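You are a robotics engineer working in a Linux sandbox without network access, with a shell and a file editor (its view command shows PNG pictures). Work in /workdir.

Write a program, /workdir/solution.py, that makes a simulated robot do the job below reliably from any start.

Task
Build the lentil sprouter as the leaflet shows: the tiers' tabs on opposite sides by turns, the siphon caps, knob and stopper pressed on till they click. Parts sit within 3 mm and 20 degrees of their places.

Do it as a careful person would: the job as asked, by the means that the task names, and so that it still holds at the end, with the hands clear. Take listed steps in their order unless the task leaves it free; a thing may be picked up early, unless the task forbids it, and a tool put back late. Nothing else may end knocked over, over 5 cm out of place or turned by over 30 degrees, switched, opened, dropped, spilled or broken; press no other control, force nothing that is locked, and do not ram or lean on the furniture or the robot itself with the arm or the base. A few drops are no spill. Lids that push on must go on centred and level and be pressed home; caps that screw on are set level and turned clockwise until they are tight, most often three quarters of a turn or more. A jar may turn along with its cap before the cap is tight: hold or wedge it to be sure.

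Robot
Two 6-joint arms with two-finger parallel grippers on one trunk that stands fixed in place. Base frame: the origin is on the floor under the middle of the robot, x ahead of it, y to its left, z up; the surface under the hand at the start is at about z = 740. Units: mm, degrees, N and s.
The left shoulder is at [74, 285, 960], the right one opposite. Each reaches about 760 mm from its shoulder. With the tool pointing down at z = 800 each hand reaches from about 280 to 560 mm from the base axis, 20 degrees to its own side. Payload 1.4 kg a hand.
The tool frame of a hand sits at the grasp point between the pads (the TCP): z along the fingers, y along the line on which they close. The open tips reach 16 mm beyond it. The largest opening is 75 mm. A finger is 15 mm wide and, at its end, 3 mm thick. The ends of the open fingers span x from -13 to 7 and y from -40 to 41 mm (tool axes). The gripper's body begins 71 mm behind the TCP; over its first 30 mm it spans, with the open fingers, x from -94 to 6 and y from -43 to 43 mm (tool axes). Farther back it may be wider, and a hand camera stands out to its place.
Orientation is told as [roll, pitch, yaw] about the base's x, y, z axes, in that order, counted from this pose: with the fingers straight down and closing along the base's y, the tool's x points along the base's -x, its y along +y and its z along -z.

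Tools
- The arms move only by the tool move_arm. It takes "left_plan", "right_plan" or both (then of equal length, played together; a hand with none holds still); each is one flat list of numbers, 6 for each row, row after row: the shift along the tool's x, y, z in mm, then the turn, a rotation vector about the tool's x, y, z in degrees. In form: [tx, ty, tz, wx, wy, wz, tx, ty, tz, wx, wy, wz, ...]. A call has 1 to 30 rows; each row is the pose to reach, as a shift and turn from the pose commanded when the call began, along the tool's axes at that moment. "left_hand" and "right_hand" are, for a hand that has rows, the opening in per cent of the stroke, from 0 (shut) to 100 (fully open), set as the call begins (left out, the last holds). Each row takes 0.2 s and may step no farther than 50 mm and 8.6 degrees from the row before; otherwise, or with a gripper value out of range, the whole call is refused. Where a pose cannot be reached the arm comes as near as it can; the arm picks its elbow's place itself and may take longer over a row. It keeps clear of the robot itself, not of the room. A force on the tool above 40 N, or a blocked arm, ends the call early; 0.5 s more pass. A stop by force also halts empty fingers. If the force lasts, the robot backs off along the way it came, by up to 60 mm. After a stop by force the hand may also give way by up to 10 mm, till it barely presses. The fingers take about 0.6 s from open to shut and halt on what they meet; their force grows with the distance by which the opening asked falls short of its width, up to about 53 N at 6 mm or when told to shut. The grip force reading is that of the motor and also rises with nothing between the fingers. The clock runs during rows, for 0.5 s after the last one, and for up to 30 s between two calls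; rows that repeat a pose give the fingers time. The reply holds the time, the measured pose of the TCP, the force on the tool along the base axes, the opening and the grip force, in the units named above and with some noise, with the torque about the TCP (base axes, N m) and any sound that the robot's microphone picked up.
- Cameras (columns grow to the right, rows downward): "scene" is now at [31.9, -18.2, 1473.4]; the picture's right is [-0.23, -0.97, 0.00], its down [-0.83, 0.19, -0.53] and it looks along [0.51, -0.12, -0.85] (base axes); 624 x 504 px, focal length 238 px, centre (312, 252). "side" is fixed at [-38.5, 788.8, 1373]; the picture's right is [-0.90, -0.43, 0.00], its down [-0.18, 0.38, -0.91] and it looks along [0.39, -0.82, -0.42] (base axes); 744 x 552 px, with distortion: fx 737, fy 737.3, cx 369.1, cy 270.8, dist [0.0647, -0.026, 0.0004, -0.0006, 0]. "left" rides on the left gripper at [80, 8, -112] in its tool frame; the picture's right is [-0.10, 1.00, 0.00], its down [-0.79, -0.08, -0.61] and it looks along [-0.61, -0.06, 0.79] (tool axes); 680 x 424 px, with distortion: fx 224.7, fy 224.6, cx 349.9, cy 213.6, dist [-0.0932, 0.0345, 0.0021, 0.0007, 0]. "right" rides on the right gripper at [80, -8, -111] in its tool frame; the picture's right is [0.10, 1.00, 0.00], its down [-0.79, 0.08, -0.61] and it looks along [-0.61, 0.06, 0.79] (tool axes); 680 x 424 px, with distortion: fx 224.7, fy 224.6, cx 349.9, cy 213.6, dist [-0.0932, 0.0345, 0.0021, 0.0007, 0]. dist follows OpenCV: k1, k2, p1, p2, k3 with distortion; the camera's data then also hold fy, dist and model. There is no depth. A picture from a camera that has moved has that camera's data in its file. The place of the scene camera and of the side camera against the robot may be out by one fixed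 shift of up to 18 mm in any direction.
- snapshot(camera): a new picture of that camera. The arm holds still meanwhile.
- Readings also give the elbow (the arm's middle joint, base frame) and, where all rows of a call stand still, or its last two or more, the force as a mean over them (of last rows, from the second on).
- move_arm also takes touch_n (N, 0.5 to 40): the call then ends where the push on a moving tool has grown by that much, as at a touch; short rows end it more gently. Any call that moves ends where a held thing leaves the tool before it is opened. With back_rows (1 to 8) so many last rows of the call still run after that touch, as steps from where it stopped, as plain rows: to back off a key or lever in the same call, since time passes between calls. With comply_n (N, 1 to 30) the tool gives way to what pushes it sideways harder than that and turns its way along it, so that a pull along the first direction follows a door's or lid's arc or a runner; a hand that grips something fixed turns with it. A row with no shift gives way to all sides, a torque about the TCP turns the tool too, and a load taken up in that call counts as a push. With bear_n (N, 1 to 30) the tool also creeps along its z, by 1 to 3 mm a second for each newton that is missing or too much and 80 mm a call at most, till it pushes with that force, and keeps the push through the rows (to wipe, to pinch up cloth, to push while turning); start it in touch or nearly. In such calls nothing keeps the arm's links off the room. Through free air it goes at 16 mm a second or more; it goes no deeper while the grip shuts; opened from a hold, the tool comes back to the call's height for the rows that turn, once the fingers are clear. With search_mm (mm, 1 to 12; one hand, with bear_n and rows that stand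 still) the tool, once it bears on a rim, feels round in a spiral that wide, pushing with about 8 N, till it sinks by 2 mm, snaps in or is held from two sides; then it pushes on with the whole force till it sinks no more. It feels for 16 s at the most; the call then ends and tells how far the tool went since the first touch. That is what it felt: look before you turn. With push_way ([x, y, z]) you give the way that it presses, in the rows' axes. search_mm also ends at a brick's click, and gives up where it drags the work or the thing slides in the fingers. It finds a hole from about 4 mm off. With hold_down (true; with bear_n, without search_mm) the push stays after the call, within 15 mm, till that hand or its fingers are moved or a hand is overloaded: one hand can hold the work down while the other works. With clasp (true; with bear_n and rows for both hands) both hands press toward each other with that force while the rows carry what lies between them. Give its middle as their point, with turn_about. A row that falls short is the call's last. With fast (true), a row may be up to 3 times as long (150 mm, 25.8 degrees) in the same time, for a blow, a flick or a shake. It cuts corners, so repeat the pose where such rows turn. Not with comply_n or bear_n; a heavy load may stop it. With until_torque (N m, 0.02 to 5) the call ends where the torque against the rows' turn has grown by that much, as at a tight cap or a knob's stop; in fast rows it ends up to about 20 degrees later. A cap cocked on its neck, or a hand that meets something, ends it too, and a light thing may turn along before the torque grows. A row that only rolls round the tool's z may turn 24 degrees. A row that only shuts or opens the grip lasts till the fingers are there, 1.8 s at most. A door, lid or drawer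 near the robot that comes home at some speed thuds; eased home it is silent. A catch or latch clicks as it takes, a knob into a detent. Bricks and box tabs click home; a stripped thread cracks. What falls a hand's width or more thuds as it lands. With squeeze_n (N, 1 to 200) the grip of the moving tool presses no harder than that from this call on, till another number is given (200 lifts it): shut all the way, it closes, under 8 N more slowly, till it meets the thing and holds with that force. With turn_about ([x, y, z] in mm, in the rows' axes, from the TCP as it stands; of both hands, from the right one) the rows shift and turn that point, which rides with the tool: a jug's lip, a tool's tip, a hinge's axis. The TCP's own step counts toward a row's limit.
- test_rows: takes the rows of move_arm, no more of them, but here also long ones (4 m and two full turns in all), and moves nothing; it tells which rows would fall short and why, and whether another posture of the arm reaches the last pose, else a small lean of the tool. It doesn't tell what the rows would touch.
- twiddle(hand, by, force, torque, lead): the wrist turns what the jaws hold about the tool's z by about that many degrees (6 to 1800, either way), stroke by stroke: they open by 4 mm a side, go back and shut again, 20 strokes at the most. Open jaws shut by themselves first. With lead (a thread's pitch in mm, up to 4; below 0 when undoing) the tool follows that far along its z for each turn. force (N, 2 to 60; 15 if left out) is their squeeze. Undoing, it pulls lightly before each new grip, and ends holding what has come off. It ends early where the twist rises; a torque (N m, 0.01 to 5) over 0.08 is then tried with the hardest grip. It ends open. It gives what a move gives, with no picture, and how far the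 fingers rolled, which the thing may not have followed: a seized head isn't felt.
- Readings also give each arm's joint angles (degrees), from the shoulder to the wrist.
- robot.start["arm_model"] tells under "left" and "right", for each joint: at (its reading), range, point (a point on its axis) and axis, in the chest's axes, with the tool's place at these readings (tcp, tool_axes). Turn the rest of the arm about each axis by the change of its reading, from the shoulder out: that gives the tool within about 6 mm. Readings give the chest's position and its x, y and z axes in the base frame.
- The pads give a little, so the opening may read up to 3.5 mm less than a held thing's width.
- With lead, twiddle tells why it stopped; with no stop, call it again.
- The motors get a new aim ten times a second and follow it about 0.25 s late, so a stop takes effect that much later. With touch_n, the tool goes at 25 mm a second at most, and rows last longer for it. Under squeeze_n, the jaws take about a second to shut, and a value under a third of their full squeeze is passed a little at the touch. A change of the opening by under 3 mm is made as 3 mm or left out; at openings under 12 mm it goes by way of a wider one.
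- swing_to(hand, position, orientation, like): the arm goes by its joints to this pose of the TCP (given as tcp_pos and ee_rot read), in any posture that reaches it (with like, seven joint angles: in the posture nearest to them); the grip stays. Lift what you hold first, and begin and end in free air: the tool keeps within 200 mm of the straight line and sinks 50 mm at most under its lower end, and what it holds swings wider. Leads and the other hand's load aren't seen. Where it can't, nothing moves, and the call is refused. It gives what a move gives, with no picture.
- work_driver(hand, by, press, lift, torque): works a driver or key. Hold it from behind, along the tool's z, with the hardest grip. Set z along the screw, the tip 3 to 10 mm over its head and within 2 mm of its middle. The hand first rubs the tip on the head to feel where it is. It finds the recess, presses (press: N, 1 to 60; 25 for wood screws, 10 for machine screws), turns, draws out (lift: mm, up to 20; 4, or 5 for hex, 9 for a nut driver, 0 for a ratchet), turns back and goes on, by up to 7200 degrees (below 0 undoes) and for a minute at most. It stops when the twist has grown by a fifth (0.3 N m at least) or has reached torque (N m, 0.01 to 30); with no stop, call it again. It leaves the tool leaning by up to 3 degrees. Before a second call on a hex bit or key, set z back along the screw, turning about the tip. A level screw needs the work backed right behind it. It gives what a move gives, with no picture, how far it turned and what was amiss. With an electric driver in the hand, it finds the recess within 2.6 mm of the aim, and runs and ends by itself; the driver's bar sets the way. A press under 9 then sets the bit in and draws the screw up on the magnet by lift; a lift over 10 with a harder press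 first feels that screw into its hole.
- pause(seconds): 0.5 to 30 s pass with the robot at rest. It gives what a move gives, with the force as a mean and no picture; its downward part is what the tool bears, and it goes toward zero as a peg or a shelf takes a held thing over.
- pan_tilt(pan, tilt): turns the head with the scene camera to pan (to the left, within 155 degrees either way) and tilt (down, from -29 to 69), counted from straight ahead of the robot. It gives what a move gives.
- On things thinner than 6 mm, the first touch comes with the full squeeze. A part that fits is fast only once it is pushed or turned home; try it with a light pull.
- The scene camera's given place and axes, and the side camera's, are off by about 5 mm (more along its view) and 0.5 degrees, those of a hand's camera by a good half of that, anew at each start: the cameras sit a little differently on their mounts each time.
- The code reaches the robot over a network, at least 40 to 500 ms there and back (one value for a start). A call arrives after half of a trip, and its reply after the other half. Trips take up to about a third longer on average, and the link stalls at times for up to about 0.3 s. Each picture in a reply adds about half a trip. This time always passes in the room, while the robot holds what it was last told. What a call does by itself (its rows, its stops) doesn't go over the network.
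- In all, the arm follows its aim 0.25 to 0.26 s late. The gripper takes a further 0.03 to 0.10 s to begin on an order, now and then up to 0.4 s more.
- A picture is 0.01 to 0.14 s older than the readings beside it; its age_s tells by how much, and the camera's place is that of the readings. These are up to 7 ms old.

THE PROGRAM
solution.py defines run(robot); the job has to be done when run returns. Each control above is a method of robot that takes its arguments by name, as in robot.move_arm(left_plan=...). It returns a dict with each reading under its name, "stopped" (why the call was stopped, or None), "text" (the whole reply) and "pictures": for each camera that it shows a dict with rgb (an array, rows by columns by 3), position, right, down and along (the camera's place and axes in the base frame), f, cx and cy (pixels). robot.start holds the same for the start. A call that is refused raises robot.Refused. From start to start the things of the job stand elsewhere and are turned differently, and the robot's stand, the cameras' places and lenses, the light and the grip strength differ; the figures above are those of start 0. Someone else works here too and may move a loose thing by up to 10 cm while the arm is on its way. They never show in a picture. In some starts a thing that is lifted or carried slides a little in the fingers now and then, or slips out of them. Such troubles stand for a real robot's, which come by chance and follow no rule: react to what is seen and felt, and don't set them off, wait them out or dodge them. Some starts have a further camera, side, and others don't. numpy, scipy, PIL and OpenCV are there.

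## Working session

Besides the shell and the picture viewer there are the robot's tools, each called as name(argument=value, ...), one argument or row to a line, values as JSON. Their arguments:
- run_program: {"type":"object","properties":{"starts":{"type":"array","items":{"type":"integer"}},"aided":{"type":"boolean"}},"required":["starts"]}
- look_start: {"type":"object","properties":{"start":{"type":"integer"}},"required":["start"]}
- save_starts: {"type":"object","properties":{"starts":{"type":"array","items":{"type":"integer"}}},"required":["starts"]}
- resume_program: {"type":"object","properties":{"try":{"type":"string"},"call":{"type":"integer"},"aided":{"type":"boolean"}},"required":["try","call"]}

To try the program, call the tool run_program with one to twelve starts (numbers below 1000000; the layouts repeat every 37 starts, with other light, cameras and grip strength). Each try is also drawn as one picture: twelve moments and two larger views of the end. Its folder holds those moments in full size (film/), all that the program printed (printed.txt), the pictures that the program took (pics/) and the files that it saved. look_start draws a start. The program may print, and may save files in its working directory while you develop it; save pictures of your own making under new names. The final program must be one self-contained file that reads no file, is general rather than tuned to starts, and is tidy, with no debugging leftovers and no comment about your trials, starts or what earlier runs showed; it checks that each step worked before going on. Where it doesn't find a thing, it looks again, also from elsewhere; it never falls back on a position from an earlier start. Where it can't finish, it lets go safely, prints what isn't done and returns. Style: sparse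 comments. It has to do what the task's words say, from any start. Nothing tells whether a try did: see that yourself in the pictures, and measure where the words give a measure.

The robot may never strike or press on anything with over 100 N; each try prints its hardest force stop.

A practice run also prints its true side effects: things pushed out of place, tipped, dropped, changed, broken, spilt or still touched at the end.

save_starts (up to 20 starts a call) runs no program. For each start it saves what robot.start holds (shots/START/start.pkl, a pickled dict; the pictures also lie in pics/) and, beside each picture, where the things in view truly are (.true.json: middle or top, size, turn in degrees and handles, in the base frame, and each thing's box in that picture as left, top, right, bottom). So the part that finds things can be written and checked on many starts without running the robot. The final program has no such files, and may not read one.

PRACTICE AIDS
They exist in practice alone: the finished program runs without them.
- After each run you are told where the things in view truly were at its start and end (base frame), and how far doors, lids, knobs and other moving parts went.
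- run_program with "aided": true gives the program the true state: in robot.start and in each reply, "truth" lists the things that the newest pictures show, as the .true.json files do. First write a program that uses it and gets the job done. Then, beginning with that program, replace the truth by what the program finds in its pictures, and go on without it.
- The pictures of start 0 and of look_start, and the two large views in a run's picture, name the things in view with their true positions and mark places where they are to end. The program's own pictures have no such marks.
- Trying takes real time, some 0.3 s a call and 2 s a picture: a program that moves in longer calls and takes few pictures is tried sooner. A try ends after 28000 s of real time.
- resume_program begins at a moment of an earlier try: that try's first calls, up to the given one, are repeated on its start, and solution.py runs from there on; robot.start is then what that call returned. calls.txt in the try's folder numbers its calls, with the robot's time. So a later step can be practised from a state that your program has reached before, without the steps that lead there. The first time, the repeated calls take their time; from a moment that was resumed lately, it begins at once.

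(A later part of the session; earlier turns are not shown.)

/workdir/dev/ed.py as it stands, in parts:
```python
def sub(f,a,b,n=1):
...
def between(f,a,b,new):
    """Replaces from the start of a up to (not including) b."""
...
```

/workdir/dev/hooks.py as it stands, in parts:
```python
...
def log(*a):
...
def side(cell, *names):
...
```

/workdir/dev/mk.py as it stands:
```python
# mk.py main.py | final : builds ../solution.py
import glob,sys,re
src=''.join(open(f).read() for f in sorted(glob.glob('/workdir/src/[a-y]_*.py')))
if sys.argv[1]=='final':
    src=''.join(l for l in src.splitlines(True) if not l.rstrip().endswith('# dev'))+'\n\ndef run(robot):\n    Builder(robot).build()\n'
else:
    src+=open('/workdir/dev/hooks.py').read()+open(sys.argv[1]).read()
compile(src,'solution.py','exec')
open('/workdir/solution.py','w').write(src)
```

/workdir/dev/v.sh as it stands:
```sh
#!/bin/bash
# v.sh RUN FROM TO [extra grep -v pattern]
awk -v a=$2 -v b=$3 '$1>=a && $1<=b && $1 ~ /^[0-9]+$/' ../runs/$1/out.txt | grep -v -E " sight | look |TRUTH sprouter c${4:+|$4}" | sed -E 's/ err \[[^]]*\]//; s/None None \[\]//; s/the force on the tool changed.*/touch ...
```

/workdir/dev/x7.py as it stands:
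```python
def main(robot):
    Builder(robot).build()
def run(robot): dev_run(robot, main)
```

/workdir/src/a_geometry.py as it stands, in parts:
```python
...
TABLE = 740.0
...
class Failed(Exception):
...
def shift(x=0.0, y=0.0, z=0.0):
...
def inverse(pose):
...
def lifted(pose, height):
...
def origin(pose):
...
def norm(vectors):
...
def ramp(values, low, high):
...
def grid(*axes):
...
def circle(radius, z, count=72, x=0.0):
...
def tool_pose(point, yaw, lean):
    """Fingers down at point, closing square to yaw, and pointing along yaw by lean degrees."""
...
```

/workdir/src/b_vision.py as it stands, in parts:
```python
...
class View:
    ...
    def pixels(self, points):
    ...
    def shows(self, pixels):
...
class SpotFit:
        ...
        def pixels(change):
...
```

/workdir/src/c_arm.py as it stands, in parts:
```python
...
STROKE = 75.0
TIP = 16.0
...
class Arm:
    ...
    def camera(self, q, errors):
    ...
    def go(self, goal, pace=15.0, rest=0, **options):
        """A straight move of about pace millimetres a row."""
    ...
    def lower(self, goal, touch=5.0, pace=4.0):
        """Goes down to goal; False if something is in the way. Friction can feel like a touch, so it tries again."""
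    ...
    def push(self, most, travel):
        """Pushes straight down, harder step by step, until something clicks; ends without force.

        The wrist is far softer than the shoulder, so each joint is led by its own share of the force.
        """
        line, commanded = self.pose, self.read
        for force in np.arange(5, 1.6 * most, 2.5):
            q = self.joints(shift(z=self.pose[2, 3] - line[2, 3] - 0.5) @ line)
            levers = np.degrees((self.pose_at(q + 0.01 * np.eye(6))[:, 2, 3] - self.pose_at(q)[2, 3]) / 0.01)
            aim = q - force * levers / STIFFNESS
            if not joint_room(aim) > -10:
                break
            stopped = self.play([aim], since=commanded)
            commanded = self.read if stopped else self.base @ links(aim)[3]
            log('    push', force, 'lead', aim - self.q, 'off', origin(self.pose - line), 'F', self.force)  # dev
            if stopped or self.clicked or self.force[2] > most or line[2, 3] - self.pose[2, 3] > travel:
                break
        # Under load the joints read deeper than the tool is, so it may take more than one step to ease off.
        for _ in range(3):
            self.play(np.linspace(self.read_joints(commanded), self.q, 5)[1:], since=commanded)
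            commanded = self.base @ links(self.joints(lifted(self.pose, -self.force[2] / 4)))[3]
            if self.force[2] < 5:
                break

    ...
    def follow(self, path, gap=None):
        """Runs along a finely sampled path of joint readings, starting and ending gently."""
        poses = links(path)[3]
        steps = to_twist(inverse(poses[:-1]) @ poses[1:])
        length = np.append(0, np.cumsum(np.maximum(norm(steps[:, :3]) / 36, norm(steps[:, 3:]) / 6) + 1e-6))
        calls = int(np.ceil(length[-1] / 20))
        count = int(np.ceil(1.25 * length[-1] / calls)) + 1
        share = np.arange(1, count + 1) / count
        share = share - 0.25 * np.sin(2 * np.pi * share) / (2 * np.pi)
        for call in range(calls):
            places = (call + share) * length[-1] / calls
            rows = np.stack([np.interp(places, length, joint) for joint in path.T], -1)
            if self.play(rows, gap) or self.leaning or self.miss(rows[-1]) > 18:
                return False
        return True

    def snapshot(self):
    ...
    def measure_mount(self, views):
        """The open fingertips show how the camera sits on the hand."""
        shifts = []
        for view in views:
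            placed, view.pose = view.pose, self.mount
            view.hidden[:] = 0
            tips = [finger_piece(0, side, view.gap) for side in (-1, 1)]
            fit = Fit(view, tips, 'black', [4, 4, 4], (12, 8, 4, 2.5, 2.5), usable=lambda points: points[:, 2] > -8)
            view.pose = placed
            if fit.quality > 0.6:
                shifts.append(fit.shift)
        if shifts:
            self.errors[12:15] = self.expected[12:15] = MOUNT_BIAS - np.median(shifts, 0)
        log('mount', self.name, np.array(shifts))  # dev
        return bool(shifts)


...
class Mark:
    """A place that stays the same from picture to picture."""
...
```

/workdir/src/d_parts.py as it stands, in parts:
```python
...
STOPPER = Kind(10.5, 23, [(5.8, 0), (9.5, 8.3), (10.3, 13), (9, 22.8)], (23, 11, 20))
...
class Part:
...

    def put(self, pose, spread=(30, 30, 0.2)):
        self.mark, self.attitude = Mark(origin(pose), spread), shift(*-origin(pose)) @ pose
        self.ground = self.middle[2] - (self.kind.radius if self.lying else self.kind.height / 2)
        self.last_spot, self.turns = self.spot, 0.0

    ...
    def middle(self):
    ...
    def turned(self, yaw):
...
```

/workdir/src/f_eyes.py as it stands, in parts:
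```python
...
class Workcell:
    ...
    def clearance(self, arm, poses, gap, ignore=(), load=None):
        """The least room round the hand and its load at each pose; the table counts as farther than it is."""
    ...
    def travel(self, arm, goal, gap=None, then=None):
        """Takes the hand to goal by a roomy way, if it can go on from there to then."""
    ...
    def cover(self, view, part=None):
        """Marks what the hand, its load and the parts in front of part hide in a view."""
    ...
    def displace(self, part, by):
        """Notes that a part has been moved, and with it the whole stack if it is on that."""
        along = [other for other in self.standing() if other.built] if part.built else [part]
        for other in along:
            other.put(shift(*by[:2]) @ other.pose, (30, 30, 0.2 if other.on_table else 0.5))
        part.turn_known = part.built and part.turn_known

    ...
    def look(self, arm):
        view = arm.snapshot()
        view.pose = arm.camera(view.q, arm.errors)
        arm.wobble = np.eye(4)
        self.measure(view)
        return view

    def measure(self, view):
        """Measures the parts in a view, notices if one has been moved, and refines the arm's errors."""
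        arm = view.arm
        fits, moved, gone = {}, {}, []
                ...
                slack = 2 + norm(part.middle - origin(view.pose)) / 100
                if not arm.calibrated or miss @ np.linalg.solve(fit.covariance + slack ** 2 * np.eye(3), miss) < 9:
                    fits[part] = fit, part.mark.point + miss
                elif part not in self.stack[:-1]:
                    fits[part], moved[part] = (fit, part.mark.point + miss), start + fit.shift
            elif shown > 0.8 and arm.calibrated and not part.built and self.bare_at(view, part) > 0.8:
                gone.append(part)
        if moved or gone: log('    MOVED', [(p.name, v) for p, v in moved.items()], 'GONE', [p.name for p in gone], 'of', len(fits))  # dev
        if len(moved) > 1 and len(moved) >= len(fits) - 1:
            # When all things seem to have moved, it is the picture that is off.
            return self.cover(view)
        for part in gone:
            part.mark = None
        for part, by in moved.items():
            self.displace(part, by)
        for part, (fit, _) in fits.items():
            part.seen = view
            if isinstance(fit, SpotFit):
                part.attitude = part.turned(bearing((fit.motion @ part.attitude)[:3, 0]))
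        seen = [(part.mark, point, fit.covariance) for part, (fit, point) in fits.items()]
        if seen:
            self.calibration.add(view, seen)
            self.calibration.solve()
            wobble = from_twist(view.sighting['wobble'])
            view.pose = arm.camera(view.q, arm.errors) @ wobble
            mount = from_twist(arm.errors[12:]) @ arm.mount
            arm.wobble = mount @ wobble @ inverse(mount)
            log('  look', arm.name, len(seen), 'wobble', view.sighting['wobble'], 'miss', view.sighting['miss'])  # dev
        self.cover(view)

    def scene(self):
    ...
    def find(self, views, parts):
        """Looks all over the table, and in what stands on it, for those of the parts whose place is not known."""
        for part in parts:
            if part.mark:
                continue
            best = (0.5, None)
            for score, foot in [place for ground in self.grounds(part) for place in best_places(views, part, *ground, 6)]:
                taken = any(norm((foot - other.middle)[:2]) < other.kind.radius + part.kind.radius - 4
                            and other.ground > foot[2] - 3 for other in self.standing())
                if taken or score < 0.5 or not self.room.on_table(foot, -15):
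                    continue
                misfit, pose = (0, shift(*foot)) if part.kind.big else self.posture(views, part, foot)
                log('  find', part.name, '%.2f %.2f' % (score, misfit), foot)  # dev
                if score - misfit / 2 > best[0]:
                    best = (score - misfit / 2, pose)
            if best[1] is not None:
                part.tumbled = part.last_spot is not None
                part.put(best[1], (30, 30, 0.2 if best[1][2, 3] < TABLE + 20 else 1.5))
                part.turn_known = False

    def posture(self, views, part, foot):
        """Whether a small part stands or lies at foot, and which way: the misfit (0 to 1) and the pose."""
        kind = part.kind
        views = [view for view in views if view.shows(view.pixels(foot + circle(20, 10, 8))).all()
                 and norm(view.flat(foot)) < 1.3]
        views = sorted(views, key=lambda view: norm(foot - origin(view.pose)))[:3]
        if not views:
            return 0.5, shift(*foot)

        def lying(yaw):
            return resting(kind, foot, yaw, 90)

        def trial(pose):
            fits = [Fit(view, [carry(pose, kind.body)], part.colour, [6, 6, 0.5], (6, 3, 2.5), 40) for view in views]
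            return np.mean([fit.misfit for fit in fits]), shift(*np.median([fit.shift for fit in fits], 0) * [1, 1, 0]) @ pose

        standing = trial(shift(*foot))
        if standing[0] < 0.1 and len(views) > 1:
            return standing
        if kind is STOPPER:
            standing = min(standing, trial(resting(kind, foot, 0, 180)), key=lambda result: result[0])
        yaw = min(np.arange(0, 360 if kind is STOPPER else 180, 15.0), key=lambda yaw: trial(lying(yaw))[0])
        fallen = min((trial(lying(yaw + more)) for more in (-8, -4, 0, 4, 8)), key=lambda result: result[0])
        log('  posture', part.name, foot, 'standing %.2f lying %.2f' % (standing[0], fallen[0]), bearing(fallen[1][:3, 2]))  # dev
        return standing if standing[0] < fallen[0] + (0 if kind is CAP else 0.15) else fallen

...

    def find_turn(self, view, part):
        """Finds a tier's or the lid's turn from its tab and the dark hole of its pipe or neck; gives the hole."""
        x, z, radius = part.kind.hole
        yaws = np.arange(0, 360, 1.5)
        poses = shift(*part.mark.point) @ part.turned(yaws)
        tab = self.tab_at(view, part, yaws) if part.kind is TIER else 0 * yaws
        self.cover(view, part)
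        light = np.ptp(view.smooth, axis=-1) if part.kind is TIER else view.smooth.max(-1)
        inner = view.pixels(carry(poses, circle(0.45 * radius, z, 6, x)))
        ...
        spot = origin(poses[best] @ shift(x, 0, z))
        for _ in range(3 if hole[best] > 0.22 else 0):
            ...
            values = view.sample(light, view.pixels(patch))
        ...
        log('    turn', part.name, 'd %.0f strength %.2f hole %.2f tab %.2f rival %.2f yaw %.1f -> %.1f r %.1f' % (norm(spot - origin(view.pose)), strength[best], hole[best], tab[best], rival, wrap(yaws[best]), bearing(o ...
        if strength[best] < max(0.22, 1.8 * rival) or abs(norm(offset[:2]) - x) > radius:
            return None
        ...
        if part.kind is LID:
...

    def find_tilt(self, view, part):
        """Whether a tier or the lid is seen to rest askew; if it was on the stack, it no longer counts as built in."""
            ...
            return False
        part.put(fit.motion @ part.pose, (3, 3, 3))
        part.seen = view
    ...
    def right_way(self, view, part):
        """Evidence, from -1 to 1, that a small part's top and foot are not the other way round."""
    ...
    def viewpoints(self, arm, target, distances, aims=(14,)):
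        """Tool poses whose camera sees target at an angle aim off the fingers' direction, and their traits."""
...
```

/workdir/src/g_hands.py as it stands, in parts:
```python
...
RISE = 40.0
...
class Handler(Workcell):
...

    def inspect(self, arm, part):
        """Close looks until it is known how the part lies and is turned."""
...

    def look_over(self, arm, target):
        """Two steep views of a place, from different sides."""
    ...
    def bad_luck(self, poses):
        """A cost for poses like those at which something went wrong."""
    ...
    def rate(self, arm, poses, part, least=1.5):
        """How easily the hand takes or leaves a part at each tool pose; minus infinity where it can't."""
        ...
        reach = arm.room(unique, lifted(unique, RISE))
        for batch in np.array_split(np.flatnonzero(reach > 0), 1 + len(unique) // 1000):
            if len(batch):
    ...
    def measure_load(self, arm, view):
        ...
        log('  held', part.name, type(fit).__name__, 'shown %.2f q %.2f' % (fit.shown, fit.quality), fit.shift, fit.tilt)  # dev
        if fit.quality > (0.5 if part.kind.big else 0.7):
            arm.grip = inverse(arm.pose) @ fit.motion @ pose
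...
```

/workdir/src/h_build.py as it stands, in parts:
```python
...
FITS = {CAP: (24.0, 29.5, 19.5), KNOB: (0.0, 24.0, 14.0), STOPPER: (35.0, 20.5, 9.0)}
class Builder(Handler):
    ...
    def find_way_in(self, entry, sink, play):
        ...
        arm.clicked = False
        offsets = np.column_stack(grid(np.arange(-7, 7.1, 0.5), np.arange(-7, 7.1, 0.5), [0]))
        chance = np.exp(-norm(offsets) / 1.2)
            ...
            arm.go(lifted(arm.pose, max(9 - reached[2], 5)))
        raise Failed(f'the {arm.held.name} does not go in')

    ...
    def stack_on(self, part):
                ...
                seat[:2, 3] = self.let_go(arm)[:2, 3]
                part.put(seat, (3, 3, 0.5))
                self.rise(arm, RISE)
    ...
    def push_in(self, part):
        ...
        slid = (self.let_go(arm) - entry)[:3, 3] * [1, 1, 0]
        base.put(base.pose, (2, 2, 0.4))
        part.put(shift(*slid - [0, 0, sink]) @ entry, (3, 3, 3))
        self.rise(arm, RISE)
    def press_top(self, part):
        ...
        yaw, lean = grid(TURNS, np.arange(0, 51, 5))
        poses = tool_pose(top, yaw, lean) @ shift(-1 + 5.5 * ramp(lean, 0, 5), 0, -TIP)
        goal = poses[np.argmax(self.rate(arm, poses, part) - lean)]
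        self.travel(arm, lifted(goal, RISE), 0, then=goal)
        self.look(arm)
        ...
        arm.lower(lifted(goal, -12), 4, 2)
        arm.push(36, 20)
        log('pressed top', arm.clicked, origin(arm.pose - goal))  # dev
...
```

```bash
cd /workdir/dev; cat > p2.py <<'E'
from ed import *
sub('h',"""        poses = tool_pose(top, yaw, lean) @ shift(-1 + 5.5 * ramp(lean, 0, 5), 0, -TIP)
        goal = poses[np.argmax(self.rate(arm, poses, part) - lean)]
""","""        # A leaning finger touches with its front corner.
        poses = tool_pose(top, yaw, lean) @ shift(-1 - 5.5 * ramp(lean, 0, 5), 0, -TIP)
        room = self.clearance(arm, lifted(poses, -3), 0, [part])
        merit = 15 * np.minimum(room, 8) + 20 * np.minimum(arm.room(poses, lifted(poses, RISE)), 5) - lean
        goal = poses[np.argmax(merit - self.bad_luck(poses))]
""")
sub('c',"line[2, 3] - self.pose[2, 3] > travel:","line[2, 3] - self.pose[2, 3] > travel + force / 2.5:")
sub('h',"arm.push(36, 20)","arm.push(34, FITS[part.kind][2])")
sub('d',"""    def put(self, pose, spread=(30, 30, 0.2)):
        self.mark, self.attitude = Mark(origin(pose), spread), shift(*-origin(pose)) @ pose
        self.ground = self.middle[2] - (self.kind.radius if self.lying else self.kind.height / 2)
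""","""    def put(self, pose, across=30.0, up=1.5):
        \"\"\"Places the part anew, with how far that may be out; the height is sure on the table.\"\"\"
        self.mark, self.attitude = Mark(origin(pose), (across, across, up)), shift(*-origin(pose)) @ pose
        self.ground = self.middle[2] - (self.kind.radius if self.lying else self.kind.height / 2)
        if abs(self.ground - TABLE) < 1:
            self.mark.spread[2] = 0.2
""")
sub('f',"other.put(shift(*by[:2]) @ other.pose, (30, 30, 0.2 if other.on_table else 0.5))","other.put(shift(*by[:2]) @ other.pose, up=0.5)")
sub('f',"part.put(best[1], (30, 30, 0.2 if best[1][2, 3] < TABLE + 20 else 1.5))","part.put(best[1])")
sub('f',"part.put(fit.motion @ part.pose, (3, 3, 3))","part.put(fit.motion @ part.pose, 3, 3)")
sub('h',"part.put(seat, (3, 3, 0.5))","part.put(seat, 3, 0.5)")
sub('h',"base.put(base.pose, (2, 2, 0.4))","base.put(base.pose, 2, 0.4)")
sub('h',"part.put(shift(*slid - [0, 0, sink]) @ entry, (3, 3, 3))","part.put(shift(*slid - [0, 0, sink]) @ entry, 3, 3)")
between('h',"        offsets = np.column_stack(grid(np.arange(-7","        raise Failed(f'the {arm.held.name} does not go in')","""        big, pokes = arm.held.kind.big, np.zeros((0, 3))
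        offsets = np.column_stack(grid(np.arange(-7, 7.1, 0.5), np.arange(-7, 7.1, 0.5), [0]))
        chance = np.exp(-norm(offsets) / 1.2)
        covers = norm(offsets[:, None] - offsets) < play
        for attempt in range(12):
            goal = shift(*offsets[np.argmax(covers @ chance)]) @ entry @ inverse(arm.grip)
            for height in (13, 8, 4):
                if height < arm.pose[2, 3] - goal[2, 3] + 4:
                    arm.go(lifted(goal, height), 6)
            arm.lower(lifted(goal, -sink - 3), 4, 2)
            reached = origin(arm.pose @ arm.grip - entry)
            if -4 < reached[2] < -0.8 and not big:
                arm.lower(lifted(arm.pose, -sink - 3), 10, 2)
                reached = origin(arm.pose @ arm.grip - entry)
            log('poke', offsets[np.argmax(covers @ chance)], reached)  # dev
            pokes = np.vstack([pokes, reached])
            # The shallowest poke tells how high the rim truly is.
            inside = pokes[:, 2] < (min(attempt / 2 - 2.5, -1) if big else np.clip(pokes[:, 2].max(), 0, 6) - 5)
            if inside[-1] or arm.clicked:
                return
            chance = np.exp(-norm(offsets) / 1.2)
            for poke, went_in in zip(pokes, inside):
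                chance *= np.where(norm((offsets - poke)[:, :2]) < play, 5 if went_in else 0.15, 1)
            arm.go(lifted(arm.pose, max(9 - reached[2], 5)))
""")
sub('g',"if fit.quality > (0.5 if part.kind.big else 0.7):","if fit.quality > 0.45:")
sub('g',"np.flatnonzero(reach > 0)","np.flatnonzero((reach > 0) & (np.abs(unique[:, 2, 1]) < 0.5))")
between('g',"    def inspect(self, arm, part):","    def look_over(","""    def close_looks(self, arm, part):
        \"\"\"Up to four views of a part from near by, each from another side.\"\"\"
        tried = []
        while len(tried) < 4 and part.mark:
            poses, distance, swing, lean, room = self.viewpoints(arm, part.middle, (200, 230, 260, 300, 350), (8, 16))
            if not len(poses):
                return
            merit = np.minimum(room, 25) * 6 - distance / 2 - np.abs(swing) / 5 - self.bad_luck(poses)
            if part.upright and not (part.kind is STOPPER and part.tumbled):
                merit -= np.maximum(lean, 10)
            else:
                facing = (origin(poses @ arm.mount) - part.middle) @ part.attitude[:3, 2] / distance
                merit -= 150 * np.abs(np.abs(facing) - 0.7)
            for earlier in tried:
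                merit += np.minimum(np.abs(swing - earlier), 45) * 2
            tried.append(swing[np.argmax(merit)])
            self.travel(arm, poses[np.argmax(merit)], None if arm.held or arm.gap > 20 else STROKE)
            view = self.look(arm)
            if part.mark:
                yield view

    def inspect(self, arm, part):
        \"\"\"Looks until it is known how the part lies and is turned.\"\"\"
        views = []
        for view in self.close_looks(arm, part):
            views.append(view)
            if not part.kind.big:
                if len(views) > 1 and self.confirm(views, part):
                    return True
            elif part.seen is view or (part.kind.hole and self.find_tilt(view, part)):
                if part.built or not part.kind.hole or self.find_turn(view, part, 0.27 - 0.05 * len(views)) is not None:
                    return True
        return False

    def confirm(self, views, part):
        \"\"\"Settles from close views whether a small part stands or lies, and which end is which.\"\"\"
        misfit, pose = self.posture(views, part, part.spot)
        log('  confirm', part.name, '%.2f' % misfit, origin(pose @ shift(z=part.kind.height / 2)) - part.middle, pose[2, 2], part.attitude[2, 2])  # dev
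        if misfit > 0.45:
            return False
        if part.lying or abs(pose[2, 2]) < 0.9:
            part.put(pose, 3)
            part.tumbled = True
        trust = sum(self.right_way(view, part) for view in views)
        if part.kind is STOPPER and not part.tumbled:
            trust += 4 * part.attitude[2, 2]
        if trust < 0:
            part.put(part.flipped, 3)
        return abs(trust) > 0.9 - 0.15 * len(views)

""")
sub('f',"def find_turn(self, view, part):","def find_turn(self, view, part, least=0.22):")
sub('f',"strength[best] < max(0.22, 1.8 * rival)","strength[best] < max(least, 1.8 * rival)")
sub('f',"""        views = [view for view in views if view.shows(view.pixels(foot + circle(20, 10, 8))).all()""","""        for view in views:
            self.cover(view)
        views = [view for view in views if view.shows(view.pixels(foot + circle(20, 10, 8))).all()""")
sub('c',"""        calls = int(np.ceil(length[-1] / 20))
        count = int(np.ceil(1.25 * length[-1] / calls)) + 1
        share = np.arange(1, count + 1) / count
        share = share - 0.25 * np.sin(2 * np.pi * share) / (2 * np.pi)
""","""        calls = int(np.ceil(length[-1] / 19))
        count = int(np.ceil(1.4 * length[-1] / calls)) + 1
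        share = np.append(np.arange(1, count + 1) / count, 1)
        share = share - 0.4 * np.sin(2 * np.pi * share) / (2 * np.pi)
""")
sub('f',"""        view = arm.snapshot()
        view.pose = arm.camera(view.q, arm.errors)
        arm.wobble = np.eye(4)
        self.measure(view)
        return view

    def measure(self, view):
        \"\"\"Measures the parts in a view, notices if one has been moved, and refines the arm's errors.\"\"\"
""","""        \"\"\"A picture from the hand. The arm may still have swayed in it, so it takes a second one to believe a change.\"\"\"
        for trusting in (False, True):
            view = arm.snapshot()
            view.pose = arm.camera(view.q, arm.errors)
            arm.wobble = np.eye(4)
            if self.measure(view, trusting):
                break
        self.cover(view)
        return view

    def measure(self, view, trusting=True):
        \"\"\"Measures the parts in a view and refines the arm's errors; False if the view is in doubt.\"\"\"
""")
sub('f',"""        if len(moved) > 1 and len(moved) >= len(fits) - 1:
            # When all things seem to have moved, it is the picture that is off.
            return self.cover(view)
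""","""        if len(moved) >= max(len(fits) - 1, 2) or (moved and not trusting):
            return False
""")
sub('f',"""'miss', view.sighting['miss'])  # dev
        self.cover(view)
""","""'miss', view.sighting['miss'])  # dev
        return True
""")
sub('f',"""            self.measure(view)""","""            self.measure(view)
            self.cover(view)""")
E
cat ed.py; python p2.py && python mk.py x7.py; grep -n "\.put(" ../src/*.py | cut -c1-140
```

```text
def sub(f,a,b,n=1):
    import glob
    p=glob.glob('/workdir/src/'+f+'*')[0]; s=open(p).read(); assert s.count(a)>=1,(f,a); assert n==0 or s.count(a)==1,('many',f,a); open(p,'w').write(s.replace(a,b))
def between(f,a,b,new):
    """Replaces from the start of a up to (not including) b."""
    import glob
    p=glob.glob('/workdir/src/'+f+'*')[0]; s=open(p).read(); i=s.index(a); j=s.index(b,i+1) if b else len(s); open(p,'w').write(s[:i]+new+s[j:])
../src/f_eyes.py:188:            other.put(shift(*by[:2]) @ other.pose, up=0.5)
../src/f_eyes.py:303:                part.put(best[1])
../src/f_eyes.py:383:        part.put(fit.motion @ part.pose, 3, 3)
../src/g_hands.py:90:            part.put(pose, 3)
../src/g_hands.py:96:            part.put(part.flipped, 3)
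../src/g_hands.py:261:            part.put(shift(*pose[:2, 3], TABLE) @ turn(Z, bearing(pose[:3, 0])))
../src/g_hands.py:263:            part.put(resting(part.kind, np.append(middle[:2], TABLE), bearing(axis), 90))
../src/h_build.py:36:            self.parts[0].put(shift(*spot))
../src/h_build.py:164:                part.put(seat, 3, 0.5)
../src/h_build.py:201:        base.put(base.pose, 2, 0.4)
../src/h_build.py:202:        part.put(shift(*slid - [0, 0, sink]) @ entry, 3, 3)
```

run_program(
  starts=[20,21,22,23,24,25,26,27],
  aided=true,
)

```text
start 20: the program ran to its end; ended at 630 s after 406 calls; force stops 0; side effects: none; picture: runs/032_start20/film.png
truly, at the start (base frame, mm): sprouter catch bowl middle [508.0, -260.0, 765.0], turned -89.0 degrees; green sprouting tier middle [540.0, -431.0, 761.0], turned -9.0 degrees; yellow sprouting tier middle [376.0, -43.0, 761.0], turned 54.0 degrees; orange sprouting tier middle [535.0, -88.0, 761.0], turned 11.0 degrees; sprouter lid middle [359.0, -485.0, 752.0], turned 133.0 degrees; siphon cap middle [432.0, -173.0, 749.0], turned 138.0 degrees; siphon cap middle [405.0, -222.0, 751.0], turned -101.0 degrees; siphon cap middle [369.0, -314.0, 749.0], turned -85.0 degrees; wooden lid knob middle [326.0, -207.0, 754.0], turned -62.0 degrees; filler stopper middle [319.0, -263.0, 752.0], turned -37.0 degrees; vent cap middle [307.0, 117.0, 748.0], turned -89.0 degrees; stuffer crosshead middle [402.0, 179.0, 751.0], turned -85.0 degrees; hand wheel middle [497.0, 115.0, 752.0], turned -89.0 degrees; wing nut middle [310.0, 258.0, 750.0], turned -59.0 degrees; stuffer piston middle [541.0, 211.0, 822.0], turned -149.0 degrees; wing nut middle [309.0, 343.0, 750.0], turned -119.0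 degrees
truly, at the end (base frame, mm): sprouter catch bowl middle [508.0, -260.0, 765.0], turned -89.0 degrees; green sprouting tier middle [509.0, -270.0, 805.0], turned -88.0 degrees; yellow sprouting tier middle [508.0, -250.0, 841.0], turned 93.0 degrees; orange sprouting tier middle [509.0, -270.0, 877.0], turned -86.0 degrees; sprouter lid middle [507.0, -260.0, 904.0], turned -88.0 degrees; siphon cap middle [510.0, -284.0, 805.0], turned 33.0 degrees; siphon cap middle [508.0, -236.0, 841.0], turned 63.0 degrees; siphon cap middle [509.0, -284.0, 877.0], turned -24.0 degrees; wooden lid knob middle [507.0, -260.0, 916.0], turned 29.0 degrees; filler stopper middle [509.0, -295.0, 915.0], turned 55.0 degrees; wing nut middle [309.0, 343.0, 750.0], turned -119.0 degrees; stuffing nozzle middle [339.0, 443.0, 751.0], turned -89.0 degrees; wing nut middle [310.0, 258.0, 750.0], turned -59.0 degrees; piston seal middle [401.0, 569.0, 745.0], turned -89.0 degrees; stuffer stand middle [500.0, 370.0, 824.0], turned -89.0 degrees
The sprouter is built.
calls 406 time 630.2 cpu 68

start 21: the program ran to its end; ended at 1024 s after 551 calls; force stops 0; side effects: none; picture: runs/032_start21/film.png
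truly, at the start (base frame, mm): sprouter catch bowl middle [576.0, -261.0, 765.0], turned -106.0 degrees; green sprouting tier middle [611.0, -431.0, 761.0], turned -9.0 degrees; yellow sprouting tier middle [430.0, -61.0, 761.0], turned 72.0 degrees; orange sprouting tier middle [661.0, -8.0, 761.0], turned -134.0 degrees; sprouter lid middle [400.0, -403.0, 752.0], turned 143.0 degrees; siphon cap middle [518.0, -126.0, 749.0], turned 179.0 degrees; siphon cap middle [468.0, -230.0, 751.0], turned -99.0 degrees; siphon cap middle [451.0, -310.0, 749.0], turned -147.0 degrees; wooden lid knob middle [367.0, -180.0, 754.0], turned 149.0 degrees; filler stopper middle [356.0, -230.0, 752.0], turned -43.0 degrees; vent cap middle [378.0, 117.0, 748.0], turned -89.0 degrees; stuffer crosshead middle [472.0, 179.0, 751.0], turned -85.0 degrees; wing nut middle [381.0, 258.0, 750.0], turned -59.0 degrees; hand wheel middle [568.0, 115.0, 752.0], turned -89.0 degrees; wing nut middle [380.0, 343.0, 750.0], turned -119.0 degrees; stuffer piston middle [612.0, 211.0, 822.0], turned -149.0 degrees
truly, at the end (base frame, mm): sprouter catch bowl middle [571.0, -273.0, 765.0], turned -105.0 degrees; green sprouting tier middle [572.0, -282.0, 805.0], turned -89.0 degrees; yellow sprouting tier middle [571.0, -262.0, 841.0], turned 91.0 degrees; orange sprouting tier middle [571.0, -283.0, 877.0], turned -90.0 degrees; sprouter lid middle [571.0, -272.0, 904.0], turned -91.0 degrees; siphon cap middle [571.0, -297.0, 877.0], turned 92.0 degrees; siphon cap middle [572.0, -296.0, 805.0], turned -158.0 degrees; wooden lid knob middle [571.0, -272.0, 916.0], turned -7.0 degrees; filler stopper middle [570.0, -307.0, 915.0], turned 44.0 degrees; wing nut middle [380.0, 343.0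, 750.0], turned -119.0 degrees; stuffing nozzle middle [410.0, 443.0, 751.0], turned -89.0 degrees; wing nut middle [381.0, 258.0, 750.0], turned -59.0 degrees; piston seal middle [472.0, 569.0, 745.0], turned -89.0 degrees
Trouble: the siphon cap slipped out of the fingers.
The sprouter is built.
calls 551 time 1023.8 cpu 118

start 22: the program ran to its end; ended at 567 s after 397 calls; force stops 0; side effects: none; picture: runs/032_start22/film.png
truly, at the start (base frame, mm): sprouter catch bowl middle [600.0, -147.0, 765.0], turned -66.0 degrees; green sprouting tier middle [634.0, -358.0, 761.0], turned 158.0 degrees; yellow sprouting tier middle [435.0, 99.0, 761.0], turned 40.0 degrees; orange sprouting tier middle [606.0, 54.0, 761.0], turned 11.0 degrees; sprouter lid middle [438.0, -300.0, 752.0], turned -60.0 degrees; siphon cap middle [470.0, -170.0, 749.0], turned -129.0 degrees; siphon cap middle [444.0, -96.0, 751.0], turned -83.0 degrees; siphon cap middle [557.0, -281.0, 749.0], turned 21.0 degrees; wooden lid knob middle [382.0, -29.0, 754.0], turned -117.0 degrees; filler stopper middle [422.0, -181.0, 752.0], turned -142.0 degrees; vent cap middle [378.0, 259.0, 748.0], turned -89.0 degrees; stuffer crosshead middle [472.0, 320.0, 751.0], turned -85.0 degrees; hand wheel middle [568.0, 257.0, 752.0], turned -89.0 degrees; wing nut middle [381.0, 399.0, 750.0], turned -59.0 degrees
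truly, at the end (base frame, mm): sprouter catch bowl middle [600.0, -147.0, 765.0], turned -66.0 degrees; green sprouting tier middle [601.0, -156.0, 805.0], turned -89.0 degrees; yellow sprouting tier middle [601.0, -137.0, 841.0], turned 89.0 degrees; orange sprouting tier middle [600.0, -158.0, 877.0], turned -90.0 degrees; sprouter lid middle [600.0, -148.0, 904.0], turned -91.0 degrees; wooden lid knob middle [600.0, -148.0, 916.0], turned -29.0 degrees; filler stopper middle [599.0, -183.0, 915.0], turned -55.0 degrees; wing nut middle [380.0, 484.0, 750.0], turned -119.0 degrees; wing nut middle [381.0, 399.0, 750.0], turned -59.0 degrees; stuffing nozzle middle [409.0, 585.0, 751.0], turned -89.0 degrees; vent cap middle [378.0, 259.0, 748.0], turned -89.0 degrees; stuffer crosshead middle [472.0, 320.0, 751.0], turned -85.0 degrees
The sprouter is built.
calls 397 time 566.5 cpu 56

start 23: the program ran to its end; ended at 740 s after 444 calls; force stops 0; side effects: none; picture: runs/032_start23/film.png
truly, at the start (base frame, mm): sprouter catch bowl middle [608.0, -152.0, 765.0], turned -107.0 degrees; green sprouting tier middle [646.0, -325.0, 761.0], turned -9.0 degrees; yellow sprouting tier middle [472.0, 93.0, 761.0], turned 39.0 degrees; orange sprouting tier middle [646.0, 40.0, 761.0], turned 14.0 degrees; sprouter lid middle [467.0, -385.0, 752.0], turned -66.0 degrees; siphon cap middle [491.0, -243.0, 749.0], turned -34.0 degrees; siphon cap middle [486.0, -179.0, 751.0], turned -92.0 degrees; siphon cap middle [416.0, -270.0, 749.0], turned -82.0 degrees; wooden lid knob middle [431.0, -192.0, 754.0], turned -104.0 degrees; filler stopper middle [463.0, -120.0, 752.0], turned -18.0 degrees; vent cap middle [413.0, 224.0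, 748.0], turned -89.0 degrees; stuffer crosshead middle [508.0, 285.0, 751.0], turned -85.0 degrees; wing nut middle [416.0, 364.0, 750.0], turned -59.0 degrees; hand wheel middle [604.0, 221.0, 752.0], turned -89.0 degrees
truly, at the end (base frame, mm): sprouter catch bowl middle [608.0, -152.0, 765.0], turned -106.0 degrees; green sprouting tier middle [609.0, -163.0, 805.0], turned -88.0 degrees; yellow sprouting tier middle [609.0, -144.0, 841.0], turned 91.0 degrees; orange sprouting tier middle [609.0, -164.0, 877.0], turned -87.0 degrees; sprouter lid middle [609.0, -153.0, 904.0], turned -93.0 degrees; siphon cap middle [609.0, -177.0, 805.0], turned -24.0 degrees; siphon cap middle [610.0, -178.0, 877.0], turned -17.0 degrees; wooden lid knob middle [609.0, -153.0, 916.0], turned -8.0 degrees; filler stopper middle [607.0, -188.0, 915.0], turned -89.0 degrees; wing nut middle [415.0, 449.0, 750.0], turned -119.0 degrees; wing nut middle [416.0, 364.0, 750.0], turned -59.0 degrees; stuffing nozzle middle [445.0, 549.0, 751.0], turned -89.0 degrees; vent cap middle [413.0, 224.0, 748.0], turned -89.0 degrees
Trouble: the knob has been moved.
The sprouter is built.
calls 444 time 739.5 cpu 69

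start 24: the program ran to its end; ended at 905 s after 482 calls; force stops 0; side effects: none; picture: runs/032_start24/film.png
truly, at the start (base frame, mm): sprouter catch bowl middle [508.0, -189.0, 765.0], turned -89.0 degrees; green sprouting tier middle [540.0, -360.0, 761.0], turned -9.0 degrees; yellow sprouting tier middle [354.0, 61.0, 761.0], turned -124.0 degrees; orange sprouting tier middle [524.0, -2.0, 761.0], turned 27.0 degrees; sprouter lid middle [340.0, -382.0, 752.0], turned 137.0 degrees; siphon cap middle [424.0, -74.0, 749.0], turned 136.0 degrees; siphon cap middle [370.0, -155.0, 751.0], turned -113.0 degrees; siphon cap middle [427.0, -289.0, 749.0], turned 99.0 degrees; wooden lid knob middle [328.0, -206.0, 754.0], turned -33.0 degrees; filler stopper middle [273.0, -320.0, 752.0], turned 156.0 degrees; wing nut middle [309.0, 413.0, 750.0], turned -119.0 degrees; wing nut middle [310.0, 328.0, 750.0], turned -59.0 degrees; stuffing nozzle middle [339.0, 514.0, 751.0], turned -89.0 degrees; stuffer crosshead middle [402.0, 250.0, 751.0], turned -85.0 degrees; vent cap middle [307.0, 188.0, 748.0], turned -89.0 degrees; stuffer stand middle [500.0, 441.0, 824.0], turned -89.0 degrees
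truly, at the end (base frame, mm): sprouter catch bowl middle [508.0, -189.0, 765.0], turned -89.0 degrees; green sprouting tier middle [509.0, -200.0, 805.0], turned -89.0 degrees; yellow sprouting tier middle [508.0, -181.0, 841.0], turned 91.0 degrees; orange sprouting tier middle [508.0, -201.0, 877.0], turned -89.0 degrees; sprouter lid middle [509.0, -190.0, 904.0], turned -89.0 degrees; siphon cap middle [508.0, -215.0, 877.0], turned -144.0 degrees; siphon cap middle [507.0, -167.0, 841.0], turned 158.0 degrees; siphon cap middle [509.0, -214.0, 805.0], turned -101.0 degrees; wooden lid knob middle [509.0, -190.0, 916.0], turned 46.0 degrees; filler stopper middle [510.0, -225.0, 915.0], turned -85.0 degrees; wing nut middle [309.0, 413.0, 750.0], turned -119.0 degrees; stuffing nozzle middle [339.0, 514.0, 751.0], turned -89.0 degrees; wing nut middle [310.0, 328.0, 750.0], turned -59.0 degrees; piston seal middle [401.0, 640.0, 745.0], turned -89.0 degrees; vent cap middle [307.0, 188.0, 748.0], turned -89.0 degrees; stuffer crosshead middle [402.0, 250.0, 751.0], turned -85.0 degrees
Trouble: the siphon cap slipped out of the fingers.
Trouble: there is no free way for the hand.
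The sprouter is built.
calls 482 time 904.4 cpu 105

start 25: the program ran to its end; ended at 621 s after 413 calls; force stops 0; side effects: none; picture: runs/032_start25/film.png
truly, at the start (base frame, mm): sprouter catch bowl middle [500.0, -234.0, 765.0], turned -115.0 degrees; green sprouting tier middle [468.0, -442.0, 761.0], turned -126.0 degrees; yellow sprouting tier middle [327.0, 32.0, 761.0], turned 49.0 degrees; orange sprouting tier middle [468.0, -29.0, 761.0], turned 56.0 degrees; sprouter lid middle [294.0, -392.0, 752.0], turned -138.0 degrees; siphon cap middle [370.0, -158.0, 749.0], turned -167.0 degrees; siphon cap middle [341.0, -224.0, 751.0], turned -88.0 degrees; siphon cap middle [393.0, -287.0, 749.0], turned -39.0 degrees; wooden lid knob middle [262.0, -239.0, 754.0], turned 126.0 degrees; filler stopper middle [310.0, -191.0, 752.0], turned -125.0 degrees; vent cap middle [272.0, 153.0, 748.0], turned -89.0 degrees; hand wheel middle [462.0, 151.0, 752.0], turned -89.0 degrees; stuffer crosshead middle [366.0, 214.0, 751.0], turned -85.0 degrees; wing nut middle [275.0, 293.0, 750.0], turned -59.0 degrees; stuffer piston middle [506.0, 246.0, 822.0], turned -149.0 degrees
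truly, at the end (base frame, mm): sprouter catch bowl middle [500.0, -234.0, 765.0], turned -115.0 degrees; green sprouting tier middle [501.0, -244.0, 805.0], turned -87.0 degrees; yellow sprouting tier middle [499.0, -225.0, 841.0], turned 95.0 degrees; orange sprouting tier middle [501.0, -246.0, 877.0], turned -84.0 degrees; sprouter lid middle [500.0, -235.0, 904.0], turned -84.0 degrees; siphon cap middle [498.0, -211.0, 841.0], turned 103.0 degrees; siphon cap middle [503.0, -260.0, 877.0], turned 168.0 degrees; siphon cap middle [502.0, -258.0, 805.0], turned 46.0 degrees; wooden lid knob middle [500.0, -235.0, 916.0], turned -111.0 degrees; filler stopper middle [504.0, -270.0, 915.0], turned -30.0 degrees; wing nut middle [274.0, 378.0, 750.0], turned -119.0 degrees; stuffing nozzle middle [303.0, 478.0, 751.0], turned -89.0 degrees; wing nut middle [275.0, 293.0, 750.0], turned -59.0 degrees; piston seal middle [365.0, 604.0, 745.0], turned -89.0 degrees; stuffer stand middle [464.0, 406.0, 824.0], turned -89.0 degrees; vent cap middle [272.0, 153.0, 748.0], turned -89.0 degrees
The sprouter is built.
calls 413 time 621.2 cpu 70

start 26: the program ran to its end; ended at 766 s after 496 calls; force stops 0; side effects: none; picture: runs/032_start26/film.png
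truly, at the start (base frame, mm): sprouter catch bowl middle [543.0, 176.0, 765.0], turned -44.0 degrees; green sprouting tier middle [687.0, 77.0, 761.0], turned 36.0 degrees; yellow sprouting tier middle [256.0, 244.0, 761.0], turned 137.0 degrees; orange sprouting tier middle [454.0, 314.0, 761.0], turned 83.0 degrees; sprouter lid middle [578.0, -61.0, 752.0], turned -24.0 degrees; siphon cap middle [390.0, 155.0, 749.0], turned 140.0 degrees; siphon cap middle [426.0, 212.0, 749.0], turned 102.0 degrees; siphon cap middle [533.0, 57.0, 749.0], turned -146.0 degrees; wooden lid knob middle [417.0, 32.0, 754.0], turned -51.0 degrees; filler stopper middle [472.0, 6.0, 752.0], turned -80.0 degrees; hand wheel middle [270.0, 433.0, 752.0], turned -44.0 degrees; stuffer crosshead middle [157.0, 410.0, 751.0], turned -40.0 degrees; stuffer piston middle [234.0, 532.0, 822.0], turned -104.0 degrees; wing nut middle [37.0, 402.0, 750.0], turned -14.0 degrees; leaflet middle [716.0, 354.0, 873.0], turned -44.0 degrees
truly, at the end (base frame, mm): sprouter catch bowl middle [543.0, 176.0, 765.0], turned -44.0 degrees; green sprouting tier middle [549.0, 169.0, 805.0], turned -47.0 degrees; yellow sprouting tier middle [536.0, 184.0, 841.0], turned 134.0 degrees; orange sprouting tier middle [550.0, 169.0, 877.0], turned -47.0 degrees; sprouter lid middle [543.0, 176.0, 904.0], turned -46.0 degrees; wooden lid knob middle [543.0, 176.0, 916.0], turned -127.0 degrees; filler stopper middle [567.0, 151.0, 915.0], turned -144.0 degrees; stuffer crosshead middle [157.0, 410.0, 751.0], turned -40.0 degrees; hand wheel middle [270.0, 433.0, 752.0], turned -44.0 degrees; wing nut middle [37.0, 402.0, 750.0], turned -14.0 degrees; stuffer piston middle [234.0, 532.0, 822.0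], turned -104.0 degrees
The sprouter is built.
calls 496 time 766.1 cpu 79

start 27: the program ran to its end; ended at 534 s after 361 calls; force stops 0; side effects: none; picture: runs/032_start27/film.png
truly, at the start (base frame, mm): sprouter catch bowl middle [579.0, -260.0, 765.0], turned -89.0 degrees; green sprouting tier middle [611.0, -431.0, 761.0], turned -9.0 degrees; yellow sprouting tier middle [464.0, -33.0, 761.0], turned 37.0 degrees; orange sprouting tier middle [635.0, -50.0, 761.0], turned 31.0 degrees; sprouter lid middle [425.0, -483.0, 752.0], turned -38.0 degrees; siphon cap middle [415.0, -192.0, 751.0], turned -104.0 degrees; siphon cap middle [429.0, -285.0, 751.0], turned -115.0 degrees; siphon cap middle [475.0, -392.0, 749.0], turned 161.0 degrees; wooden lid knob middle [342.0, -137.0, 754.0], turned 170.0 degrees; filler stopper middle [349.0, -289.0, 752.0], turned -159.0 degrees; vent cap middle [378.0, 117.0, 748.0], turned -89.0 degrees; stuffer crosshead middle [472.0, 179.0, 751.0], turned -85.0 degrees; wing nut middle [381.0, 258.0, 750.0], turned -59.0 degrees; hand wheel middle [568.0, 115.0, 752.0], turned -89.0 degrees; wing nut middle [380.0, 343.0, 750.0], turned -119.0 degrees; stuffer piston middle [612.0, 211.0, 822.0], turned -149.0 degrees
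truly, at the end (base frame, mm): sprouter catch bowl middle [579.0, -260.0, 765.0], turned -89.0 degrees; green sprouting tier middle [579.0, -269.0, 805.0], turned -90.0 degrees; yellow sprouting tier middle [579.0, -250.0, 841.0], turned 88.0 degrees; orange sprouting tier middle [580.0, -271.0, 877.0], turned -85.0 degrees; sprouter lid middle [579.0, -262.0, 904.0], turned -87.0 degrees; siphon cap middle [581.0, -285.0, 877.0], turned 119.0 degrees; siphon cap middle [580.0, -236.0, 841.0], turned 153.0 degrees; siphon cap middle [579.0, -283.0, 805.0], turned 18.0 degrees; wooden lid knob middle [579.0, -262.0, 916.0], turned 12.0 degrees; filler stopper middle [581.0, -297.0, 915.0], turned -77.0 degrees; wing nut middle [380.0, 343.0, 750.0], turned -119.0 degrees; stuffing nozzle middle [410.0, 443.0, 751.0], turned -89.0 degrees; wing nut middle [381.0, 258.0, 750.0], turned -59.0 degrees; piston seal middle [472.0, 569.0, 745.0], turned -89.0 degrees
The sprouter is built.
calls 361 time 534.1 cpu 46
```

```bash
cd /workdir/dev; python res.py 032 | grep -v " held "
```

```text
== 032_start20 gp gggp! gp gp! gp ggp! gp gp! gp!
== 032_start21 g gp gggp! gp gp! gp ggTgggp! gp gpp! gp!
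   26 MOVED [('bowl', array([36.17, 39.01, 1.14]))] GONE [] of 4
   27 MOVED [('bowl', array([36.39, 39.07, 1.41]))] GONE [] of 4
   311 TROUBLE the siphon cap slipped out of the fingers
   376 MOVED [('siphon cap', array([12.6 , 2.93, -0.98]))] GONE [] of 2
   377 MOVED [('siphon cap', array([12.77, 2.93, -1.08]))] GONE [] of 2
== 032_start22 gp ggp! gp ggp! gp gp! gp gp! gp!
== 032_start23 gp ggpp! gp gp! gpgp ggp! gp Tgp! gp!
   367 MOVED [('knob', array([-41.97, -50.89, -0.31]))] GONE [] of 2
   368 MOVED [('knob', array([-41.89, -51. , -0.35]))] GONE [] of 2
   368 TROUBLE the knob has been moved
== 032_start24 gp ggp! gp gTgTgp! gp ggp! gp gp! gp!
   165 TROUBLE the siphon cap slipped out of the fingers
   234 NOT ADMITTED right hand would fall short: row 24, 25, 26 (row 24: the arm would meet the robot's body; short by 8.0 mm and 3.0 degrees; no clear p
   235 NOT ADMITTED right hand would fall short: row 24, 25, 26 (row 24: the arm would meet the robot's body; short by 7.0 mm and 2.0 degrees; no clear p
   236 NOT ADMITTED right hand would fall short: row 24, 25, 26 (row 24: the arm would meet the robot's body; short by 10.0 mm and 2.0 degrees; no clear 
   237 NOT ADMITTED right hand would fall short: row 25, 26 (row 25: the arm would meet the robot's body; short by 34.0 mm and 3.0 degrees; no clear post
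   237 TROUBLE there is no free way for the hand
== 032_start25 gp ggp! gp gggp! gp gp! gp gp! gp!
   57 MOVED [('siphon cap', array([-9.53, 69.69, -2.11]))] GONE [] of 4
   58 MOVED [('siphon cap', array([-9.51, 69.69, -2.09]))] GONE [] of 4
== 032_start26 gp gggp! gp ggp! gp ggp! gp gp! gp!
   67 MOVED [] GONE ['siphon cap'] of 3
== 032_start27 gp ggp! gp gp! gp gp! gp gpp! gp!
```

```bash
cd /workdir/dev; W=180 ./v.sh 032_start21 300 312 "TRUTH"; python tl.py 032_start21 siphon 295 400 | awk '{k=$4" "$5" "$6; if (!(k in s)) print; s[k]=1}'; echo; W=180 ./v.sh 032_start24 156 166 TRUTH;  python tl.py 032_start24 siphon 150 260 | awk '{k=$4" "$5" "$6; if (!(k in s)) print; s[k]=1}'
```

```text
300 546.9 posture siphon cap [372.33 -57.77 740. ] standing 0.52 lying 0.09 41.0
300 546.9 confirm siphon cap 0.09 [-0.16 0.01 0.07] 6.123233995736766e-17 6.123233995736766e-17
300 546.9 end [372.17 -57.76 749. ] facing -0.71 width 14.4 ratio 1.09
300 546.9 end [372.17 -57.76 749. ] facing -0.59 width 12.2 ratio 0.95
300 546.9 choose right siphon cap 103 merit 232 of 460, cost -14 lean 48 [37.32 29.86 144.66 -42.11 87.17 -1.67] [54.03 61.29 72.5 63.76 114.89 -52.21]
300 546.9 travel right [363.75 -65.09 797.41] [37.32 19.3 144.23 -31.15 87.1 -1.69] cost 104 lack 0 of 27
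302 559.8 play right 13 {'right_hand': 42.666666666666664} -> [362.85 -64.97 797.8 ] F [1.4 0.3 1.8] gap 32.4 
304 562.4 play right 4 {'touch_n': 5.0} -> [363.18 -64.95 776.85] F [1.3 0.2 0.6] gap 32.4 
306 564.7 play right 4 {'touch_n': 5.0} -> [363. -64.2 755.99] F [-0.7 -0.2 1. ] gap 32.4 
308 567.2 play right 4 {'right_hand': 0.0} -> [363.86 -64.37 755.59] F [0.9 -0.7 0.9] gap 16.8 
308 567.2 grip siphon cap [-1.71 -0.06 0.28 -0.32 -0.22 -0.3 ]
309 569.3 play right 6 {} -> [363.63 -63.2 796.09] F [0. 0.4 -1.1] gap 16.8 
309 569.3 travel right [370.47 -56.08 804.68] [53.87 55.88 73.08 68.08 114.96 -52.56] cost 151 lack 0 of 27
311 574.2 play right 26 {} -> [373.99 -58.73 790.09] F [-1.1 -0.4 0.2] gap 0.0 stopped in row 15 (right hand): the held thing left the tool; the commanded pose is now the measured 
311 574.2 STOPPED stopped in row 15 (right hand): the held thing left the tool; the commanded pose is now the measured one
311 574.2 TROUBLE the siphon cap slipped out of the fingers 
297 siphon cap [367.0, -57.0, 749.0] 41.0 89
297 siphon cap [571.0, -248.0, 841.0] -129.0 0
297 siphon cap [572.0, -296.0, 805.0] -159.0 0
312 siphon cap [423.0, -74.0, 751.0] 51.0 180
366 siphon cap [368.0, -58.0, 795.0] 107.0 121
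370 siphon cap [366.0, -59.0, 752.0] 107.0 120
373 siphon cap [377.0, -57.0, 749.0] 127.0 89
393 siphon cap [367.0, -58.0, 792.0] -122.0 14
397 siphon cap [367.0, -59.0, 753.0] -121.0 13
400 siphon cap [364.0, -55.0, 751.0] -123.0 0

156 306.9 play right 4 {'touch_n': 5.0} -> [425.37 -84.44 777.87] F [0. 0.4 1.1] gap 31.8 
158 309.3 play right 4 {'touch_n': 5.0} -> [424.71 -84.04 758.03] F [-0.9 -0.3 0.7] gap 31.8 
160 311.9 play right 4 {'right_hand': 0.0} -> [424.78 -84.52 758.11] F [-0.2 -0.6 0.1] gap 16.9 
160 311.9 grip siphon cap [0.07 -0. 0.32 -0. -0.14 0.01]
161 313.8 play right 5 {} -> [424.32 -85.23 795.22] F [1.1 0.1 -0.6] gap 16.9 
161 313.8 travel right [301.81 -39.84 798.16] [49.04 55.62 70.1 71.6 89.19 -1.9 ] cost 223 lack 0 of 27
163 320.3 play right 23 {} -> [304.1 -38.8 799.83] F [-0.6 -1.6 1.3] gap 16.9 
165 322.2 play right 2 {} -> [301.09 -40.71 781.59] F [-0.2 -0.6 0.3] gap 6.5 
165 322.2 TROUBLE the siphon cap slipped out of the fingers 
151 siphon cap [424.0, -74.0, 749.0] 136.0 89
151 siphon cap [370.0, -155.0, 751.0] -113.0 0
151 siphon cap [509.0, -213.0, 805.0] -101.0 0
164 siphon cap [299.0, -31.0, 790.0] -6.0 89
166 siphon cap [289.0, -43.0, 751.0] -106.0 180
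219 siphon cap [297.0, -31.0, 793.0] -127.0 121
223 siphon cap [294.0, -32.0, 752.0] -128.0 120
226 siphon cap [296.0, -41.0, 749.0] -123.0 89
258 siphon cap [512.0, -171.0, 882.0] 158.0 0
```

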